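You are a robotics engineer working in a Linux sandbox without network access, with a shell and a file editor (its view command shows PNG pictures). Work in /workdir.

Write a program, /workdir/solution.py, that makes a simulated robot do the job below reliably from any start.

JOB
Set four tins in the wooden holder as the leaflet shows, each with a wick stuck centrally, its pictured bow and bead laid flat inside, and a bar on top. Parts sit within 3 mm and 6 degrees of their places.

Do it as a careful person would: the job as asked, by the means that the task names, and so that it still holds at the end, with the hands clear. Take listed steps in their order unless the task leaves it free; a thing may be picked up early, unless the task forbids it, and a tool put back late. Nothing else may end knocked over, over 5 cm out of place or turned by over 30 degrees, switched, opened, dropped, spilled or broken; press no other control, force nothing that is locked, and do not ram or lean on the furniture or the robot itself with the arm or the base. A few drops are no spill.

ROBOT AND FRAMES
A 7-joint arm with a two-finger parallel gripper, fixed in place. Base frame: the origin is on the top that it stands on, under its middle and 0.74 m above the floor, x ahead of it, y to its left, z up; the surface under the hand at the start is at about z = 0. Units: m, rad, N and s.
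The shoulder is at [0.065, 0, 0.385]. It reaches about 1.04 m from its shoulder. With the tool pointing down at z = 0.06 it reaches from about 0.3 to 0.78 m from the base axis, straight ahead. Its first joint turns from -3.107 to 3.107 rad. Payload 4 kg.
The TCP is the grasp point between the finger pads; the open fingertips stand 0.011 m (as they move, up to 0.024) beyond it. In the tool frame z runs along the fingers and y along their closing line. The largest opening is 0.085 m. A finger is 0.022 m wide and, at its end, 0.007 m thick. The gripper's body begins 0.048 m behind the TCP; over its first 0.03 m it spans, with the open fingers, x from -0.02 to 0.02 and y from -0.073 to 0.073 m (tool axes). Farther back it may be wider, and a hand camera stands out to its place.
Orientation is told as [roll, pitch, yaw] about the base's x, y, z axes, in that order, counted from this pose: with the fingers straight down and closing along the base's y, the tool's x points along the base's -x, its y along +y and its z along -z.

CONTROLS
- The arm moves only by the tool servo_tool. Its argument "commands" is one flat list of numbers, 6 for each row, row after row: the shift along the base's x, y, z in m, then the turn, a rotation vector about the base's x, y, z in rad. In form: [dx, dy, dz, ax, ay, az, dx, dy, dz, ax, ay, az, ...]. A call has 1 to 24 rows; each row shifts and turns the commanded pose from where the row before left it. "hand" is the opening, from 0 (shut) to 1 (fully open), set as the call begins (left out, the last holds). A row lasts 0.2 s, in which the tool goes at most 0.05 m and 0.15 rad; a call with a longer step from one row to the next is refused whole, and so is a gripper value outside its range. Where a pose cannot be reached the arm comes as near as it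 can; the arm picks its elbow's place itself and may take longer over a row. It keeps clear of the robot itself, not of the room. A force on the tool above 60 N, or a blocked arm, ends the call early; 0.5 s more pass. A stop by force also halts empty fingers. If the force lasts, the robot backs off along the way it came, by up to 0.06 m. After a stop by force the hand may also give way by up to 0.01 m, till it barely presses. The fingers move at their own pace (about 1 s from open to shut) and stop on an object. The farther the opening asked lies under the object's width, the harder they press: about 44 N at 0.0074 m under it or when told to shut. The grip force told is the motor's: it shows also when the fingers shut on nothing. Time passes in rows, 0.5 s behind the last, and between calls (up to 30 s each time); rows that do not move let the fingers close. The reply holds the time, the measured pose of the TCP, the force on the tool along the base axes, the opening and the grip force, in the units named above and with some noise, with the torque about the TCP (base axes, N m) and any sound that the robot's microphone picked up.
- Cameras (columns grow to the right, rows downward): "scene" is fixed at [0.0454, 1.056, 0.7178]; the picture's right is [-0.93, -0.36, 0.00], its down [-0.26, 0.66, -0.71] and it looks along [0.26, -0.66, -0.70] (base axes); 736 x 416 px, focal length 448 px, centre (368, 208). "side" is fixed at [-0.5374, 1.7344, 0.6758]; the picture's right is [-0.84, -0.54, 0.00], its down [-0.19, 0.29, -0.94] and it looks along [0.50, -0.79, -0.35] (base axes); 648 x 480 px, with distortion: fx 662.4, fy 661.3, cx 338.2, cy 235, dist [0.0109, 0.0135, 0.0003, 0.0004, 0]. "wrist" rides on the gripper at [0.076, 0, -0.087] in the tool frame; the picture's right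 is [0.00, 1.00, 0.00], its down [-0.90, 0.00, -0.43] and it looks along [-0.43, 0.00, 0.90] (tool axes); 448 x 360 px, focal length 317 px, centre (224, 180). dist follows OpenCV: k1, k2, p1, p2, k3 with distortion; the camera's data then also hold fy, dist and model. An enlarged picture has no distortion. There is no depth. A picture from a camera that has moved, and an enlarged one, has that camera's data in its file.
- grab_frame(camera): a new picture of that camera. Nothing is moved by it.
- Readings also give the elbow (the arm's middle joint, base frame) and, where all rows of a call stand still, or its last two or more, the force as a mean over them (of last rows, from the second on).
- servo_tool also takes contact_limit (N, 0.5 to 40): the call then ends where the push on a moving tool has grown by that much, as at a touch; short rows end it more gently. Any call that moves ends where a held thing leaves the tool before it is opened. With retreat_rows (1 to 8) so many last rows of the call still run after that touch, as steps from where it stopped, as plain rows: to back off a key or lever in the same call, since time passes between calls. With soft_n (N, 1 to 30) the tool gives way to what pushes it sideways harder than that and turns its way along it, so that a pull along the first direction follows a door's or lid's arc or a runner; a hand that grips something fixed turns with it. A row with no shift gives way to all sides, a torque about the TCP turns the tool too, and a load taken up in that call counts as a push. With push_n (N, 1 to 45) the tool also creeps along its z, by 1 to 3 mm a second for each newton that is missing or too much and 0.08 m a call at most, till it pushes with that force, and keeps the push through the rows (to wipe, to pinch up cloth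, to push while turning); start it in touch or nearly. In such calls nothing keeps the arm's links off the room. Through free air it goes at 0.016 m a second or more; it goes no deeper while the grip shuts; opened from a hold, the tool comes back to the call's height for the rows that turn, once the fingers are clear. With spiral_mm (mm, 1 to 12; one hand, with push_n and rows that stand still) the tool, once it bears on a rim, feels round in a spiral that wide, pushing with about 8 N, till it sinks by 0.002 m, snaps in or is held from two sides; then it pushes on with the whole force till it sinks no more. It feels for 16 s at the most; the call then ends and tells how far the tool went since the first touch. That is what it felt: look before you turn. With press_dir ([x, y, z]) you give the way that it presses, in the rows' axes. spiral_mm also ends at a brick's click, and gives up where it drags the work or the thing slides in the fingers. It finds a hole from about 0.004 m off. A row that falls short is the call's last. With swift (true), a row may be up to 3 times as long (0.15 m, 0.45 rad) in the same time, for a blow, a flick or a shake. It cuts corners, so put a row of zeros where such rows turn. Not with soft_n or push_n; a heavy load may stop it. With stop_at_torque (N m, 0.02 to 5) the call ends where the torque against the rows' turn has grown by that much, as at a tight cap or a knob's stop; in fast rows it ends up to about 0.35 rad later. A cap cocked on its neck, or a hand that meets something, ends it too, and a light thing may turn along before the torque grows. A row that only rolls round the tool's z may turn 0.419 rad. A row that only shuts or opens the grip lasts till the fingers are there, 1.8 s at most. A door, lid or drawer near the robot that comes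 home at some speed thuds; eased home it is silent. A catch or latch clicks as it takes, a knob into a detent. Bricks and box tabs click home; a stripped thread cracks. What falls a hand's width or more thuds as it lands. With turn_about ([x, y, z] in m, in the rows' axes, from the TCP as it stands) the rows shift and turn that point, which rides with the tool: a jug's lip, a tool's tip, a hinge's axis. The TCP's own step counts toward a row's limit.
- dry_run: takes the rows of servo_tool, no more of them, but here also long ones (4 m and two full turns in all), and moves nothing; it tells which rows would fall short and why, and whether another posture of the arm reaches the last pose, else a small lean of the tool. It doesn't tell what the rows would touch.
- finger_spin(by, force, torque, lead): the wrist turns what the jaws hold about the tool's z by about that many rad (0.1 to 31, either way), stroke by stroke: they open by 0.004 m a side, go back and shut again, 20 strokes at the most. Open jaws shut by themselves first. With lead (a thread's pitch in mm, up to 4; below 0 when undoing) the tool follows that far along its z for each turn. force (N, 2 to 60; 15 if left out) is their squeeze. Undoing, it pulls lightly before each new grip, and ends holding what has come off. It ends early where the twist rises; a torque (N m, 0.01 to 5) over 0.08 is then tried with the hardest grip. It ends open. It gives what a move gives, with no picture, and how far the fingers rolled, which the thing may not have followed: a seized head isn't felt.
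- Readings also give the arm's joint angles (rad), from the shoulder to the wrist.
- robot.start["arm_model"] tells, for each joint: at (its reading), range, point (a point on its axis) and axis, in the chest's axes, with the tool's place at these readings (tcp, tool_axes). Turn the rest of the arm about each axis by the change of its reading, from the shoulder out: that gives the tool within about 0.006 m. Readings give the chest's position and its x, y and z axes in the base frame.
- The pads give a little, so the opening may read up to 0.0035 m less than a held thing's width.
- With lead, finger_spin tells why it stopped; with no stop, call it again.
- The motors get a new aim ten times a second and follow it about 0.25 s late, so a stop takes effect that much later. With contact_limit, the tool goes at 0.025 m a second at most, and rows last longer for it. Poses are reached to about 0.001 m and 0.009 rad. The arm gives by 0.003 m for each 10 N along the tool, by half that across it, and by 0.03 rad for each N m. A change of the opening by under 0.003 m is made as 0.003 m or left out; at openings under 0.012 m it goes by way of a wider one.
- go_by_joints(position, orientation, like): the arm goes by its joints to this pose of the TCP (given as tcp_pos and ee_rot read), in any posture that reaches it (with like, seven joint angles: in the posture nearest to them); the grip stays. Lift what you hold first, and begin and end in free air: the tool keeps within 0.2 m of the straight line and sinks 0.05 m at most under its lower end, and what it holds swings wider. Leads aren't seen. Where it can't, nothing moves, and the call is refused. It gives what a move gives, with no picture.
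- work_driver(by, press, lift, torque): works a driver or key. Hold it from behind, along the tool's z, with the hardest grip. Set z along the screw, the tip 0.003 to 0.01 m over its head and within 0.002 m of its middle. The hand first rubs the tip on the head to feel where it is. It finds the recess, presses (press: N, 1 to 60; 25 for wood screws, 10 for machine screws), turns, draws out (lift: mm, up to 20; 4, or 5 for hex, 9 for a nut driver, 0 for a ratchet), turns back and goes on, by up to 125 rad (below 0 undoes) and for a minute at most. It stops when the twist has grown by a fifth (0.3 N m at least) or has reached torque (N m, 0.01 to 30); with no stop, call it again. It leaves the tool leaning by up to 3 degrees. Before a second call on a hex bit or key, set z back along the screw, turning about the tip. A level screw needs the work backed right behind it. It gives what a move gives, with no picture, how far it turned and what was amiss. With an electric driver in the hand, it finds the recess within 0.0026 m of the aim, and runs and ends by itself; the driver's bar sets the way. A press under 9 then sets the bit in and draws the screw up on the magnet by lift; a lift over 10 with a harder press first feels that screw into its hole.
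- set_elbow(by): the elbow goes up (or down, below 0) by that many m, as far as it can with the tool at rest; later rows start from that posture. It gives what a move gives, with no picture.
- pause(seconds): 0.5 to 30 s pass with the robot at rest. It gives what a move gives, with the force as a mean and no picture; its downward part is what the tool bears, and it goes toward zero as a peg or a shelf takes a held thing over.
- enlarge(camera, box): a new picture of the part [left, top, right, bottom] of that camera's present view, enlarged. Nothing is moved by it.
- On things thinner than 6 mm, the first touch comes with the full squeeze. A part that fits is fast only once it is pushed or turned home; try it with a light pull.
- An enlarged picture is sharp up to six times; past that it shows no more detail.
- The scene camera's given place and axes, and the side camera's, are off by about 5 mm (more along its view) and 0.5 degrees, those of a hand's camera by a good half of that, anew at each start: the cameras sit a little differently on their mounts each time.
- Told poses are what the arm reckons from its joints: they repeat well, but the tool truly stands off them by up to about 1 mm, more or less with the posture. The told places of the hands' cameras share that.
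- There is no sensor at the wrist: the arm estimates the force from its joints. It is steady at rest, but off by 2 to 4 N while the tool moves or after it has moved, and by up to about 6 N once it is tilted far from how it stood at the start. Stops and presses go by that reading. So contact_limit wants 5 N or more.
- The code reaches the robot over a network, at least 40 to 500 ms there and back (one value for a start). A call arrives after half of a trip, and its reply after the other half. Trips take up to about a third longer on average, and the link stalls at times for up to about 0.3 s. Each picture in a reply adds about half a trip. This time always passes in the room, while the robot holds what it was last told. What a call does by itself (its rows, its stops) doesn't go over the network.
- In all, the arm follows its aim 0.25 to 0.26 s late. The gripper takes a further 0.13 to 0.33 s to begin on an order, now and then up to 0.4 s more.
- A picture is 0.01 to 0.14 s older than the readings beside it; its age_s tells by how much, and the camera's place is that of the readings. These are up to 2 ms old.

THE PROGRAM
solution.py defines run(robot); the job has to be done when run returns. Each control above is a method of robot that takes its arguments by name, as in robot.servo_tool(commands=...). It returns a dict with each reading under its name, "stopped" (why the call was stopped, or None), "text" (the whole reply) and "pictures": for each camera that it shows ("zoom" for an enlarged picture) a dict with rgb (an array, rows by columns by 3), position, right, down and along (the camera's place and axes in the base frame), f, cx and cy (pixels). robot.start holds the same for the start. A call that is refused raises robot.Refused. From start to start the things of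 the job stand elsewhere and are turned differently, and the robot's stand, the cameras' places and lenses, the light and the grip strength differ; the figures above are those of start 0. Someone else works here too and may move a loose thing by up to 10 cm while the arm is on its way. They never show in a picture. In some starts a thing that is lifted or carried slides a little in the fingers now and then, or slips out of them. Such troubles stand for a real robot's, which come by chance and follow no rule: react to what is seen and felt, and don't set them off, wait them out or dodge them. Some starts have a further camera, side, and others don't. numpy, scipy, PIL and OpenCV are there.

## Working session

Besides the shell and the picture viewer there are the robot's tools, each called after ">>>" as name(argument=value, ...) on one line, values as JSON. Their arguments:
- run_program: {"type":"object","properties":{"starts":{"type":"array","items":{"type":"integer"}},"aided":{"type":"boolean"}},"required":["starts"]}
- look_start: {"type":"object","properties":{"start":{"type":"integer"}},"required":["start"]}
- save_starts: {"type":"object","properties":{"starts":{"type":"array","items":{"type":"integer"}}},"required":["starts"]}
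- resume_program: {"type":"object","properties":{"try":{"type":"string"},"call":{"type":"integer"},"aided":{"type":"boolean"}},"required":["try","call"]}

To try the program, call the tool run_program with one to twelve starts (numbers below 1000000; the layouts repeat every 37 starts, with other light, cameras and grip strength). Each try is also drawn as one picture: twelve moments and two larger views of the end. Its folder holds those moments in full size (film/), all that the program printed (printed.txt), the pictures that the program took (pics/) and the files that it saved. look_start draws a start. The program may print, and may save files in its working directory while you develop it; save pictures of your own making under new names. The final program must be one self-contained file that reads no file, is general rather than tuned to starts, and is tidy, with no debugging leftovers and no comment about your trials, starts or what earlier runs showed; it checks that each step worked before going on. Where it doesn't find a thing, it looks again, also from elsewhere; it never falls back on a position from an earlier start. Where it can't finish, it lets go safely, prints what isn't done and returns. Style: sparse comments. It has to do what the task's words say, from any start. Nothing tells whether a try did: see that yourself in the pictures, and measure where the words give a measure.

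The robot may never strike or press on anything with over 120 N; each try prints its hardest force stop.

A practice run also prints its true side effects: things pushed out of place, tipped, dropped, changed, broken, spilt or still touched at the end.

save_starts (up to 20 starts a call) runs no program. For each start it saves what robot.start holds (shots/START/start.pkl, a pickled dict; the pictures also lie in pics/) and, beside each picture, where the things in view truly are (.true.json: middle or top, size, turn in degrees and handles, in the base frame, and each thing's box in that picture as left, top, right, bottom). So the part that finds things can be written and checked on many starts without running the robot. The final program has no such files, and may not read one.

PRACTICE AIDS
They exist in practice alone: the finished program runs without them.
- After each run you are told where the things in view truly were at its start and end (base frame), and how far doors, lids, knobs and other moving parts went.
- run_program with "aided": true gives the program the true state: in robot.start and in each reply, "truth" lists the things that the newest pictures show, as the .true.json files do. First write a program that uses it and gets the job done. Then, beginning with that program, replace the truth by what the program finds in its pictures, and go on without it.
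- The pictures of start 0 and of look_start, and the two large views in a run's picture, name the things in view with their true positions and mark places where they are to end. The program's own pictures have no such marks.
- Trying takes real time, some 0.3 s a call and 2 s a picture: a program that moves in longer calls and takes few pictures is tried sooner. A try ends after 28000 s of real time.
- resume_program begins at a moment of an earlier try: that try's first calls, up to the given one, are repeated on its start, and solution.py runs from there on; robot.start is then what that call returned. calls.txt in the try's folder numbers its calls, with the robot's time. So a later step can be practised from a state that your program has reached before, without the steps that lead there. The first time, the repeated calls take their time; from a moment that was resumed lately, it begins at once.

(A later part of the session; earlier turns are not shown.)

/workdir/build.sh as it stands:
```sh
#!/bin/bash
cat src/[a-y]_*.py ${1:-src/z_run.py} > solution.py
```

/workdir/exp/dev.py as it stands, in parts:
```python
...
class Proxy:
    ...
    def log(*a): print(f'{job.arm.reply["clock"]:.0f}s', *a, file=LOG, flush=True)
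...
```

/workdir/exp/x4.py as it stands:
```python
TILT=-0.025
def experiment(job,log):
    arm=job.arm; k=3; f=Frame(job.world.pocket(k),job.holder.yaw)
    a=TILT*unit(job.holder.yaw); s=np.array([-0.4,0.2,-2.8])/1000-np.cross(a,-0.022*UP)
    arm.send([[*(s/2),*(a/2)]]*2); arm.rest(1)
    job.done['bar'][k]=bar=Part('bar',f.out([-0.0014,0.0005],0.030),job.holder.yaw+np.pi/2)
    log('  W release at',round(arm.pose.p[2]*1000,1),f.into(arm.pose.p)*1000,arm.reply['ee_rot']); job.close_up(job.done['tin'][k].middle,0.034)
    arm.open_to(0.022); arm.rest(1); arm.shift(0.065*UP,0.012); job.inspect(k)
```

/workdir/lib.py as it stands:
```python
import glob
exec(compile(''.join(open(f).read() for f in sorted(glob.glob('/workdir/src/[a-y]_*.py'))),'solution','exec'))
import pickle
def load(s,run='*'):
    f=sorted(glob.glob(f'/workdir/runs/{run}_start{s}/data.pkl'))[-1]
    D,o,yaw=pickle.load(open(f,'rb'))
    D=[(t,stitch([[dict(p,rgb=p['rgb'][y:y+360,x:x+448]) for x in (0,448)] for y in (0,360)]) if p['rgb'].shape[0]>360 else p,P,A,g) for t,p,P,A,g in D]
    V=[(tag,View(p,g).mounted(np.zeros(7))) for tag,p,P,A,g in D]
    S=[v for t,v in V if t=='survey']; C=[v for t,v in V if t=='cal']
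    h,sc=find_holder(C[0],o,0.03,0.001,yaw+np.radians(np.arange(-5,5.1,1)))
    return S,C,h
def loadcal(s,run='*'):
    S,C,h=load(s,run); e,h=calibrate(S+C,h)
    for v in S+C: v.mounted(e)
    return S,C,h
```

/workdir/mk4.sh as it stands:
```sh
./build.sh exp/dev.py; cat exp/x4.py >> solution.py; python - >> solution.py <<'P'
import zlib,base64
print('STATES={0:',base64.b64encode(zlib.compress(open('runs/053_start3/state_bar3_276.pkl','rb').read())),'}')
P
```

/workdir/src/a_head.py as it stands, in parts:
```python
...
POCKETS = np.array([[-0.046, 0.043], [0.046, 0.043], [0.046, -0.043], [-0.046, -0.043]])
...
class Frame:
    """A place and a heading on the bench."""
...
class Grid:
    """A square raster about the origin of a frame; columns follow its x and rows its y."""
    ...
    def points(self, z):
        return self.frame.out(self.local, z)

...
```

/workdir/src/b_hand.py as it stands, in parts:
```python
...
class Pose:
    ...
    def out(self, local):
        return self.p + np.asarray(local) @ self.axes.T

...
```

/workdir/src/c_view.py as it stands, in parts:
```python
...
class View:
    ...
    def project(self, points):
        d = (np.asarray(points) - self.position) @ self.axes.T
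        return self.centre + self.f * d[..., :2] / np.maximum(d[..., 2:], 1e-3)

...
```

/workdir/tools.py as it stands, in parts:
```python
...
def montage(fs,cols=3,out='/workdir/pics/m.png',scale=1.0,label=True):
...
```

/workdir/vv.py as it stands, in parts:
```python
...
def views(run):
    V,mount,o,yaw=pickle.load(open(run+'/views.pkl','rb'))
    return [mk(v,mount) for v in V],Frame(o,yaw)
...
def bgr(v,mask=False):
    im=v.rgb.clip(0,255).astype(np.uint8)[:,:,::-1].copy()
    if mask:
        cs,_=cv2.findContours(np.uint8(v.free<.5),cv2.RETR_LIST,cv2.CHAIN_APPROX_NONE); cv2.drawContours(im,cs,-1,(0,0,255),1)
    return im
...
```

>>> resume_program(try="053_start3", call=894)

```text
start 3: the program ran to its end; ended at 1292 s after 14 calls; force stops 0; side effects: none; picture: runs/061_start3/film.png
truly, at the start (base frame, m): unwicked tin middle [0.12, 0.551, 0.013], turned -132.0 degrees; tabbed wick middle [0.37, 0.138, 0.027], turned 128.0 degrees; puffy black bow middle [0.292, 0.302, 0.008], turned -86.0 degrees; large yellow bead middle [0.245, 0.261, 0.011], turned -96.0 degrees; wick bar middle [0.38, 0.756, 0.006], turned -162.0 degrees; unwicked tin middle [0.225, 0.766, 0.013], turned 167.0 degrees; tabbed wick middle [0.174, 0.402, 0.027], turned 73.0 degrees; puffy red bow middle [0.209, 0.31, 0.008], turned -111.0 degrees; large green bead middle [0.329, 0.252, 0.011], turned -96.0 degrees; wick bar middle [0.405, 0.669, 0.006], turned -27.0 degrees; unwicked tin middle [0.305, 0.59, 0.013], turned 101.0 degrees; tabbed wick middle [0.148, 0.476, 0.027], turned -62.0 degrees; puffy blue bow middle [0.334, 0.298, 0.008], turned -96.0 degrees; large pink bead middle [0.204, 0.265, 0.011], turned -96.0 degrees; wick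 bar middle [0.448, 0.555, 0.006], turned -121.0 degrees; unwicked tin middle [0.108, 0.66, 0.013], turned 0.0 degrees
truly, at the end (base frame, m): unwicked tin middle [0.332, 0.493, 0.019], turned -162.0 degrees; tabbed wick middle [0.331, 0.493, 0.035], turned -170.0 degrees; puffy black bow middle [0.345, 0.493, 0.013], turned -90.0 degrees; large yellow bead middle [0.319, 0.493, 0.016], turned -155.0 degrees; wick bar middle [0.238, 0.408, 0.035], turned -90.0 degrees; unwicked tin middle [0.24, 0.408, 0.019], turned 153.0 degrees; tabbed wick middle [0.331, 0.408, 0.035], turned 86.0 degrees; puffy red bow middle [0.345, 0.409, 0.013], turned -91.0 degrees; large green bead middle [0.319, 0.407, 0.016], turned -154.0 degrees; wick bar middle [0.331, 0.407, 0.035], turned 90.0 degrees; unwicked tin middle [0.332, 0.407, 0.019], turned 100.0 degrees; tabbed wick middle [0.238, 0.408, 0.035], turned -47.0 degrees; puffy blue bow middle [0.251, 0.495, 0.013], turned -90.0 degrees; large pink bead middle [0.225, 0.493, 0.016], turned -153.0 degrees; wick bar middle [0.238, 0.493, 0.035], turned -90.0 degrees; unwicked tin middle [0.239, 0.494, 0.019], turned -16.0 degrees
Not done: bow 2, bow 3, bow 4, bead 4
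real 7
```

```bash
cd /workdir; cat > last <<'S'
#!/bin/bash
r=$(ls -d runs/*_start* | tail -1); echo $r; grep -E "${1:- W |INSP|!!}" $r/log.txt | tr -s ' ' | sed 's/ 0.0 m/ m/g; s/ s[01]\.[0-9]*//g; s/ q .*//; s/INSPECT/I/; s/ t0//g' | cut -c1-${2:-230}
S
chmod +x last; ./last; sed -i 's/^TILT=0.025/TILT=-0.025/' exp/x4.py; sh mk4.sh
```

```text
runs/061_start3
1279s W release at 61.1 [-1.93 -0.49] [-0.005, 0.024, -1.569]
1289s I #3 3 | tin [0.26 0.51] m0.19 | wick [-2.09 0.65] m0.78 | bow [12.35 0.43] 3.3 m1.10 | bead [-13.39 -3.67] minf | bar [-1.84 0.49] 0.2 m0.70
!! Not done: bow 2, bow 3, bow 4, bead 4
!! real 7
```

>>> resume_program(try="053_start3", call=894)

```text
start 3: the program ran to its end; ended at 1292 s after 14 calls; force stops 0; side effects: none; picture: runs/062_start3/film.png
truly, at the start (base frame, m): unwicked tin middle [0.12, 0.551, 0.013], turned -132.0 degrees; tabbed wick middle [0.37, 0.138, 0.027], turned 128.0 degrees; puffy black bow middle [0.292, 0.302, 0.008], turned -86.0 degrees; large yellow bead middle [0.245, 0.261, 0.011], turned -96.0 degrees; wick bar middle [0.38, 0.756, 0.006], turned -162.0 degrees; unwicked tin middle [0.225, 0.766, 0.013], turned 167.0 degrees; tabbed wick middle [0.174, 0.402, 0.027], turned 73.0 degrees; puffy red bow middle [0.209, 0.31, 0.008], turned -111.0 degrees; large green bead middle [0.329, 0.252, 0.011], turned -96.0 degrees; wick bar middle [0.405, 0.669, 0.006], turned -27.0 degrees; unwicked tin middle [0.305, 0.59, 0.013], turned 101.0 degrees; tabbed wick middle [0.148, 0.476, 0.027], turned -62.0 degrees; puffy blue bow middle [0.334, 0.298, 0.008], turned -96.0 degrees; large pink bead middle [0.204, 0.265, 0.011], turned -96.0 degrees; wick bar middle [0.448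, 0.555, 0.006], turned -121.0 degrees; unwicked tin middle [0.108, 0.66, 0.013], turned 0.0 degrees
truly, at the end (base frame, m): unwicked tin middle [0.332, 0.493, 0.019], turned -162.0 degrees; tabbed wick middle [0.331, 0.493, 0.035], turned -170.0 degrees; puffy black bow middle [0.345, 0.493, 0.013], turned -90.0 degrees; large yellow bead middle [0.319, 0.493, 0.016], turned -155.0 degrees; wick bar middle [0.239, 0.407, 0.035], turned -90.0 degrees; unwicked tin middle [0.24, 0.408, 0.019], turned 153.0 degrees; tabbed wick middle [0.331, 0.408, 0.035], turned 86.0 degrees; puffy red bow middle [0.345, 0.409, 0.013], turned -91.0 degrees; large green bead middle [0.319, 0.407, 0.016], turned -154.0 degrees; wick bar middle [0.331, 0.407, 0.035], turned 90.0 degrees; unwicked tin middle [0.332, 0.407, 0.019], turned 100.0 degrees; tabbed wick middle [0.238, 0.408, 0.035], turned -47.0 degrees; puffy blue bow middle [0.251, 0.495, 0.013], turned -90.0 degrees; large pink bead middle [0.225, 0.493, 0.016], turned -153.0 degrees; wick bar middle [0.238, 0.493, 0.035], turned -90.0 degrees; unwicked tin middle [0.239, 0.494, 0.019], turned -16.0 degrees
Not done: bow 2, bow 3, bow 4, bead 4
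real 7
```

```bash
cd /workdir; ./last
```

```text
runs/062_start3
1279s W release at 61.1 [-1.63 0.91] [-0.002, -0.026, -1.571]
1289s I #3 3 | tin [0.2 0.46] m0.17 | wick [-2.15 0.61] m0.78 | bow [12.31 0.43] 3.3 m1.09 | bead [-11.51 -3.31] minf | bar [-1.27 0.24] m0.50
!! Not done: bow 2, bow 3, bow 4, bead 4
!! real 7
```

```bash
cd /workdir; cat > /tmp/p.py <<'E'
import sys; sys.path.insert(0,'/workdir')
from vv import *
ims=[];en=[]
for run,n,k,b in (('047',8,0,(-13.95,-3.14)),('046',39,1,(-12.62,4.98)),('047',40,2,(-14.77,1.03)),('060',122,3,(-14.53,5.87)),('061',3,3,(-13.39,-3.67))):
    V,h=views(f'runs/{run}_start3')
    v=V[n]; f=Frame(h.out(POCKETS[k]+np.array(b)/1000,0),h.yaw)
    g=Grid(f,0.009,0.00006); P=v.project(g.points(0.015).reshape(-1,3)).reshape(*g.shape,2).astype(np.float32)
    im=cv2.remap(bgr(v),P[...,0],P[...,1],cv2.INTER_CUBIC); ims.append(im)
    x=np.log(cv2.GaussianBlur(im.astype(np.float32),(0,0),2)+8); m=np.median(x[80:220,80:220].reshape(-1,3),0)
    en.append(np.uint8(np.clip(128+(x-m)*420,0,255)))
montage(ims+en,5)
E
python /tmp/p.py
```

```text
(no output)
```

View /workdir/pics/m.png

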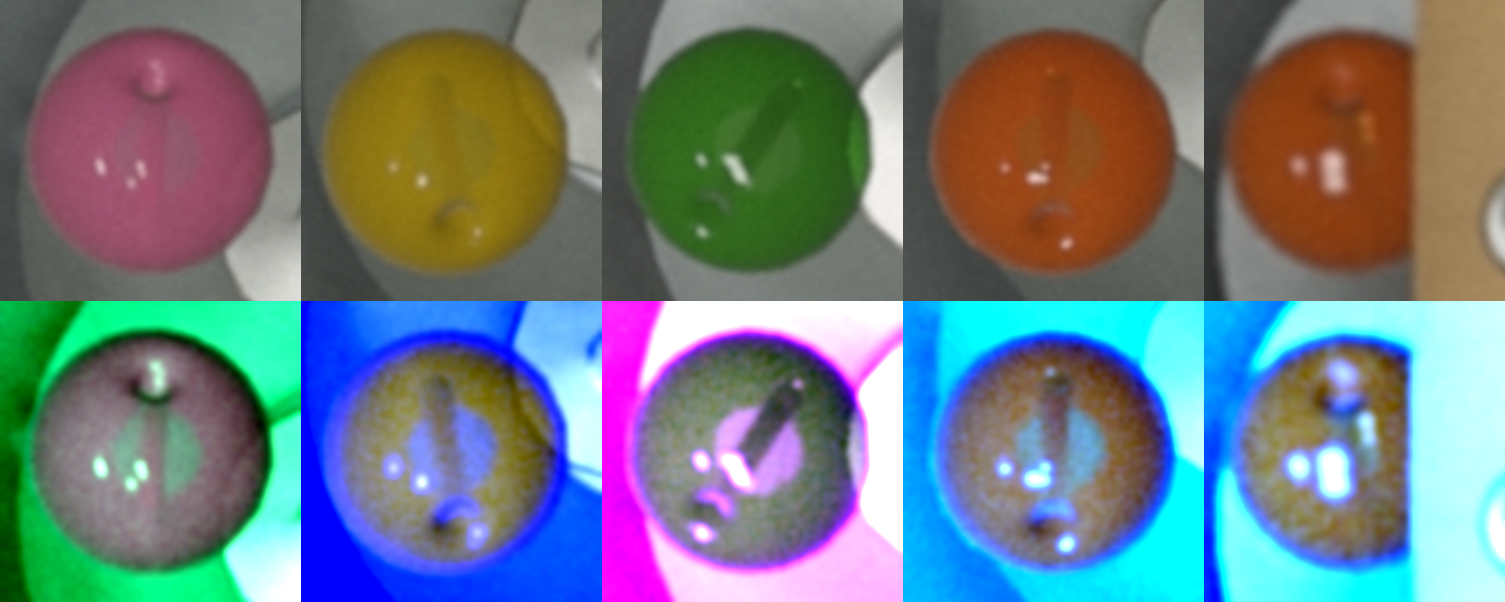

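```bash
cd /workdir && ls && wc -l src/*.py && cat src/a_head.py src/b_hand.py
```

```text
an1.py
an2.py
base.py
build.sh
e0.npy
ed.py
exp
last
lg
lib.py
mk4.sh
pics
res.sh
runs
shots
solution.py
src
src_031
src_bak_042
start0
t_b.py
t_tin.py
t_tin2.py
t_w.py
tools.py
tr
vv.py
  104 src/a_head.py
  226 src/b_hand.py
  180 src/c_view.py
  466 src/d_find.py
  187 src/e_world.py
  124 src/f_grips.py
  754 src/g_job.py
    9 src/z_run.py
 2050 total
"""Sets four candle tins in their holder, each with a wick, a bow, a bead and a bar."""
import itertools
from dataclasses import dataclass, field, replace
from functools import cached_property

import cv2
import numpy as np
from scipy import ndimage
from scipy.optimize import least_squares, minimize
from scipy.spatial import cKDTree
from scipy.spatial.transform import Rotation

UP = np.array([0.0, 0.0, 1.0])

# Sizes in metres. The holder's x runs from a label to its pocket, its y along the bars.
HOLDER_LOW, HOLDER_HIGH, HOLDER_TOP = np.array([-0.099, -0.0885]), np.array([0.0885, 0.0885]), 0.014
POCKETS = np.array([[-0.046, 0.043], [0.046, 0.043], [0.046, -0.043], [-0.046, -0.043]])
POCKET_R, POCKET_FLOOR = 0.026, 0.006
LABELS, LABEL_HALF = POCKETS + [-0.041, 0.0], np.array([0.0076, 0.024])
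DISCS, SYMBOLS = LABELS + [0.0, -0.0134], LABELS + [0.0, 0.0091]
TIN_R, TIN_FOOT_R, TIN_H, TIN_FLOOR, FLOOR_R = 0.029, 0.023, 0.026, 0.002, 0.0221
WICK_H, TAB_R, STEM_R = 0.054, 0.0075, 0.00115
BAR_HALF, BAR_H = np.array([0.038, 0.007]), 0.011
BEAD_R, BEAD_MID = 0.0074, 0.007
BOW_HALF, BOW_H = np.array([0.0065, 0.0115]), 0.008


class Trouble(Exception):
    """A step did not work out."""


def unit(angle):
    return np.array([np.cos(angle), np.sin(angle), 0.0])


def wrap(angle):
    return (angle + np.pi) % (2 * np.pi) - np.pi


def heading(v):
    return np.arctan2(v[1], v[0])


def turn(rotvec):
    return Rotation.from_rotvec(rotvec).as_matrix()


def at_height(p, z):
    return np.array([p[0], p[1], z])


def apart(a, b):
    return float(np.hypot(a[0] - b[0], a[1] - b[1]))


def ring(radius, z, n=36):
    a = np.arange(n) * 2 * np.pi / n
    return np.column_stack([radius * np.cos(a), radius * np.sin(a), np.full(n, z)])


def corners(low, high):
    return np.array(list(itertools.product(*zip(low, high))), float)


def lattice(low, high, step):
    axes = [np.linspace(a, b, int(np.ceil((b - a) / step)) + 1) for a, b in zip(low, high)]
    return np.stack(np.meshgrid(*axes), -1).reshape(-1, len(axes))


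@dataclass
class Frame:
    """A place and a heading on the bench."""
    origin: np.ndarray
    yaw: float = 0.0

    def out(self, local, z=0.0):
        local = np.asarray(local, float)
        return (at_height(self.origin, z) + local[..., :1] * unit(self.yaw)
                + local[..., 1:2] * unit(self.yaw + np.pi / 2))

    def into(self, points):
        d = np.asarray(points)[..., :2] - self.origin[:2]
        return np.stack([d @ unit(self.yaw)[:2], d @ unit(self.yaw + np.pi / 2)[:2]], -1)


class Grid:
    """A square raster about the origin of a frame; columns follow its x and rows its y."""

    def __init__(self, frame, half, step):
        self.frame, self.step, self.mid = frame, step, int(round(half / step))
        axis = np.arange(-self.mid, self.mid + 1) * step
        self.local = np.stack(np.meshgrid(axis, axis), -1)
        self.shape = self.local.shape[:2]

    def points(self, z):
        return self.frame.out(self.local, z)

    def place(self, col, row, z=0.0):
        return self.frame.out((np.array([col, row]) - self.mid) * self.step, z)

    def cell(self, points):
        return self.frame.into(points) / self.step + self.mid


# ---------------------------------------------------------------- the hand and the arm

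CAMERA_AT, CAMERA_TILT = np.array([0.076, 0.0, -0.0857]), 0.445
CAMERA_AXES = np.array([[0, 1, 0], [-np.cos(CAMERA_TILT), 0, -np.sin(CAMERA_TILT)],
                        [-np.sin(CAMERA_TILT), 0, np.cos(CAMERA_TILT)]])
SHOULDER, WRIST_TO_TCP = np.array([0.06, 0.0, 0.385]), 0.3095
FULL_GAP, PAD_HALF = 0.085, 0.011


@dataclass
class Pose:
    """The TCP and the tool's axes (columns: camera side, closing line, fingers)."""
    p: np.ndarray
    axes: np.ndarray

    def out(self, local):
        return self.p + np.asarray(local) @ self.axes.T

    def into(self, points):
        return (np.asarray(points) - self.p) @ self.axes

    def moved(self, shift):
        return Pose(self.p + shift, self.axes)

    def above(self, z):
        return self.moved(max(0.0, z - self.p[2]) * UP)

    def backed(self, distance):
        return self.moved(-distance * self.axes[:, 2])

    @property
    def wrist(self):
        return self.p - WRIST_TO_TCP * self.axes[:, 2] - SHOULDER

    @property
    def tilt(self):
        axis = np.cross(UP, -self.axes[:, 2])
        return axis / max(np.linalg.norm(axis), 1e-9) * np.arccos(np.clip(-self.axes[2, 2], -1, 1))

    @property
    def twist(self):
        """How far the camera is turned from pointing away from the robot."""
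        return wrap(heading(turn(-self.tilt) @ self.axes[:, 0]) - heading(self.wrist))


def tool_axes(side, lean=0.0, toward=0.0):
    """The camera to the heading `side`, the top of the hand leaning to the heading `toward`."""
    upright = np.column_stack([unit(side), unit(side - np.pi / 2), -UP])
    return turn(lean * np.cross(UP, unit(toward))) @ upright


def tip_reach(gap):
    """How far the fingertips stand beyond the TCP."""
    return np.sqrt(0.0575 ** 2 - (gap / 2 - 0.0055) ** 2) - 0.033


def finger_boxes(gap):
    tip, y = tip_reach(gap), gap / 2
    one = [((-PAD_HALF, y, tip - 0.04), (PAD_HALF, y + 0.0075, tip)),
           ((-0.008, y, tip - 0.03), (0.008, y + 0.0135, tip - 0.008)),
           ((-0.0195, 0.9 * y, tip - 0.06), (0.0195, y + 0.03, tip - 0.032))]
    other = [((low[0], -high[1], low[2]), (high[0], -low[1], high[2])) for low, high in one]
    return one + other


def body_boxes(gap):
    half = 0.058 + 0.18 * gap
    return [((-0.022, -half, -0.085), (0.022, half, -0.045)),
            ((-0.046, -0.046, -0.35), (0.046, 0.046, -0.07)),
            ((0.03, -0.025, -0.125), (0.105, 0.025, -0.068)),
            ((0.03, -0.047, -0.21), (0.085, 0.047, -0.15)),
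            ((-0.075, -0.025, -0.11), (-0.03, 0.025, -0.055))]


def lowest(pose, boxes):
    return min(pose.out(corners(low, high))[:, 2].min() for low, high in boxes)


def camera_pose(target, distance, side, slant):
    """The pose from which the camera looks at a target; with slant 0 it looks straight down."""
    axes = tool_axes(side, CAMERA_TILT + slant, side + np.pi)
    return Pose(target - axes @ (distance * CAMERA_AXES[2] + CAMERA_AT), axes)


def wrist_bend(pose):
    """The fingers' direction along the forearm, below it and beside it, with the elbow up."""
    wrist, upper, fore = pose.wrist, 0.4207, 0.3144
    span, out = np.linalg.norm(wrist), unit(heading(wrist))
    slope = np.arccos(wrist[2] / span) + np.arccos(np.clip((fore ** 2 + span ** 2 - upper ** 2) / (2 * fore * span), -1, 1))
    forearm, beside = np.sin(slope) * out + np.cos(slope) * UP, np.cross(UP, out)
    return np.array([forearm, np.cross(beside, forearm), beside]) @ pose.axes[:, 2]


def within_reach(pose):
    wrist = pose.wrist
    return (np.linalg.norm(wrist) < 0.725 and np.hypot(*wrist[:2]) > 0.252 and abs(pose.twist) < 2.75
            and wrist_bend(pose)[0] > np.cos(1.95))


def sweep(start, twist, goal, steps=1):
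    """Poses from start to goal that go round the robot and spare the last joint its stop, so many to a row."""
    a, b = start.wrist, goal.wrist
    swing = wrap(heading(b) - heading(a))
    size = max(np.linalg.norm(goal.p - start.p) / 0.035, np.linalg.norm(b - a) / 0.04, abs(swing) / 0.1,
               np.hypot(goal.twist - twist + swing, np.linalg.norm(goal.tilt - start.tilt)) / 0.12)
    poses = []
    for s in np.linspace(0, 1, steps * (int(size) + 1) + 1)[1:]:
        bearing = heading(a) + s * swing
        axes = turn(start.tilt + s * (goal.tilt - start.tilt)) @ tool_axes(bearing + twist + s * (goal.twist - twist))
        out = (1 - s) * np.hypot(*a[:2]) + s * np.hypot(*b[:2])
        p = SHOULDER + out * unit(bearing) + WRIST_TO_TCP * axes[:, 2]
        poses.append(Pose(at_height(p, start.p[2] + s * (goal.p[2] - start.p[2])), axes))
    return poses


def line(start, goal, step=0.03):
    spin = Rotation.from_matrix(goal.axes @ start.axes.T).as_rotvec()
    n = int(max(np.linalg.norm(goal.p - start.p) / step, np.linalg.norm(spin) / 0.12)) + 1
    return [Pose(start.p + (goal.p - start.p) * k / n, turn(spin * k / n) @ start.axes) for k in range(1, n + 1)]


def rows_of(start, poses):
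    rows = []
    for a, b in zip([start] + poses, poses):
        for c in line(a, b, 0.048):
            rows.append([*(c.p - a.p), *Rotation.from_matrix(c.axes @ a.axes.T).as_rotvec()])
            a = c
    return rows


class Arm:
    def __init__(self, robot):
        self.robot, self.level = robot, 0.0
        self.note(robot.start)

    def note(self, reply):
        self.reply, self.gap = reply, reply["finger_gap"]
        axes = Rotation.from_euler("xyz", reply["ee_rot"]).as_matrix() @ np.diag([-1.0, 1.0, -1.0])
        self.pose = Pose(np.array(reply["tcp_pos"]) - self.level * UP, axes)
        self.force = np.array(reply["wrist_force"], float)
        return reply["stopped"]

    @property
    def twist(self):
        q = self.reply["joint angles"]
        wound = q[6] + q[4] * np.cos(q[5])
        return wound + wrap(self.pose.twist - wound)

    def send(self, rows, **options):
        """Runs the rows, as far as the arm can follow them; tells why they were stopped, or None."""
        for batch in (np.array(rows[k:k + 24], float) for k in range(0, len(rows), 24)):
            goal = self.pose.p + batch[:, :3].sum(0)
            stopped = self.note(self.robot.servo_tool(commands=batch.ravel().tolist(), **options))
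            if stopped or np.linalg.norm(goal - self.pose.p) > 0.02:
                return stopped
        return None

    def at(self, goal, distance, angle):
        return np.linalg.norm(self.pose.p - goal.p) < distance and np.linalg.norm(self.pose.axes - goal.axes) < 1.41 * angle

    def follow(self, poses, **options):
        return self.send(rows_of(self.pose, poses) + [[0.0] * 6], **options)

    def shift(self, by, step=0.02, **options):
        n = int(np.linalg.norm(by) / step) + 1
        return self.send([[*(np.asarray(by) / n), 0.0, 0.0, 0.0]] * n, **options)

    def rest(self, rows=2):
        return self.send([[0.0] * 6] * rows)

    def open_to(self, gap):
        return self.send([[0.0] * 6], hand=float(np.clip(gap / FULL_GAP, 0, 1)))

    def settle(self, goal):
        """Works off what is left between the TCP and its goal."""
        for _ in range(3):
            miss = goal.p - self.pose.p
            if np.linalg.norm(miss) < 0.0007:
                break
            stopped = self.shift(0.5 * miss)
            if stopped:
                return stopped
        return None

    def glide(self, goal, way):
        """Closes in on a goal along a level way, never turning back: a joint that reverses jumps a little."""
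        for most in (0.0004, 0.002, 0.002, 0.002, 0.002):
            left = (goal.p - self.pose.p) @ way
            stopped = left > 0.00012 and self.shift(min(0.9 * left, most) * way)
            if stopped or left <= 0.00012:
                return stopped
        return None

    @property
    def flipped(self):
        """Whether the forearm has rolled over, so that the wrist's joints are near their stops."""
        return abs(self.reply["joint angles"][4]) > 1.9

    def unflip(self):
        """Rolls the forearm back; the tool swings out a little and returns to its pose."""
        q = self.reply["joint angles"]
        like = [heading(self.pose.wrist), q[1], 0.0, q[3], 0.0, -q[5], wrap(self.twist)]
        try:
            return self.note(self.robot.go_by_joints(position=list(self.reply["tcp_pos"]), orientation=list(self.reply["ee_rot"]),
                                                     like=[float(x) for x in like]))
        except self.robot.Refused:
            return None

    def raise_elbow(self):
        aside = (np.array(self.reply["elbow"]) - SHOULDER) @ unit(heading(self.pose.wrist) + np.pi / 2)
        if abs(aside) > 0.1:
            try:
                self.note(self.robot.set_elbow(by=0.1))
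            except self.robot.Refused:
                pass

    def can_follow(self, poses):
        keep = sorted(set(np.linspace(0, len(poses) - 1, 12).round().astype(int)))
        poses = [self.pose] + [poses[k] for k in keep]
        rows = [[*(b.p - a.p), *Rotation.from_matrix(b.axes @ a.axes.T).as_rotvec()] for a, b in zip(poses, poses[1:])]
        try:
            return "fall short" not in self.robot.dry_run(commands=[float(x) for row in rows for x in row])["text"]
        except self.robot.Refused:
            return False
```

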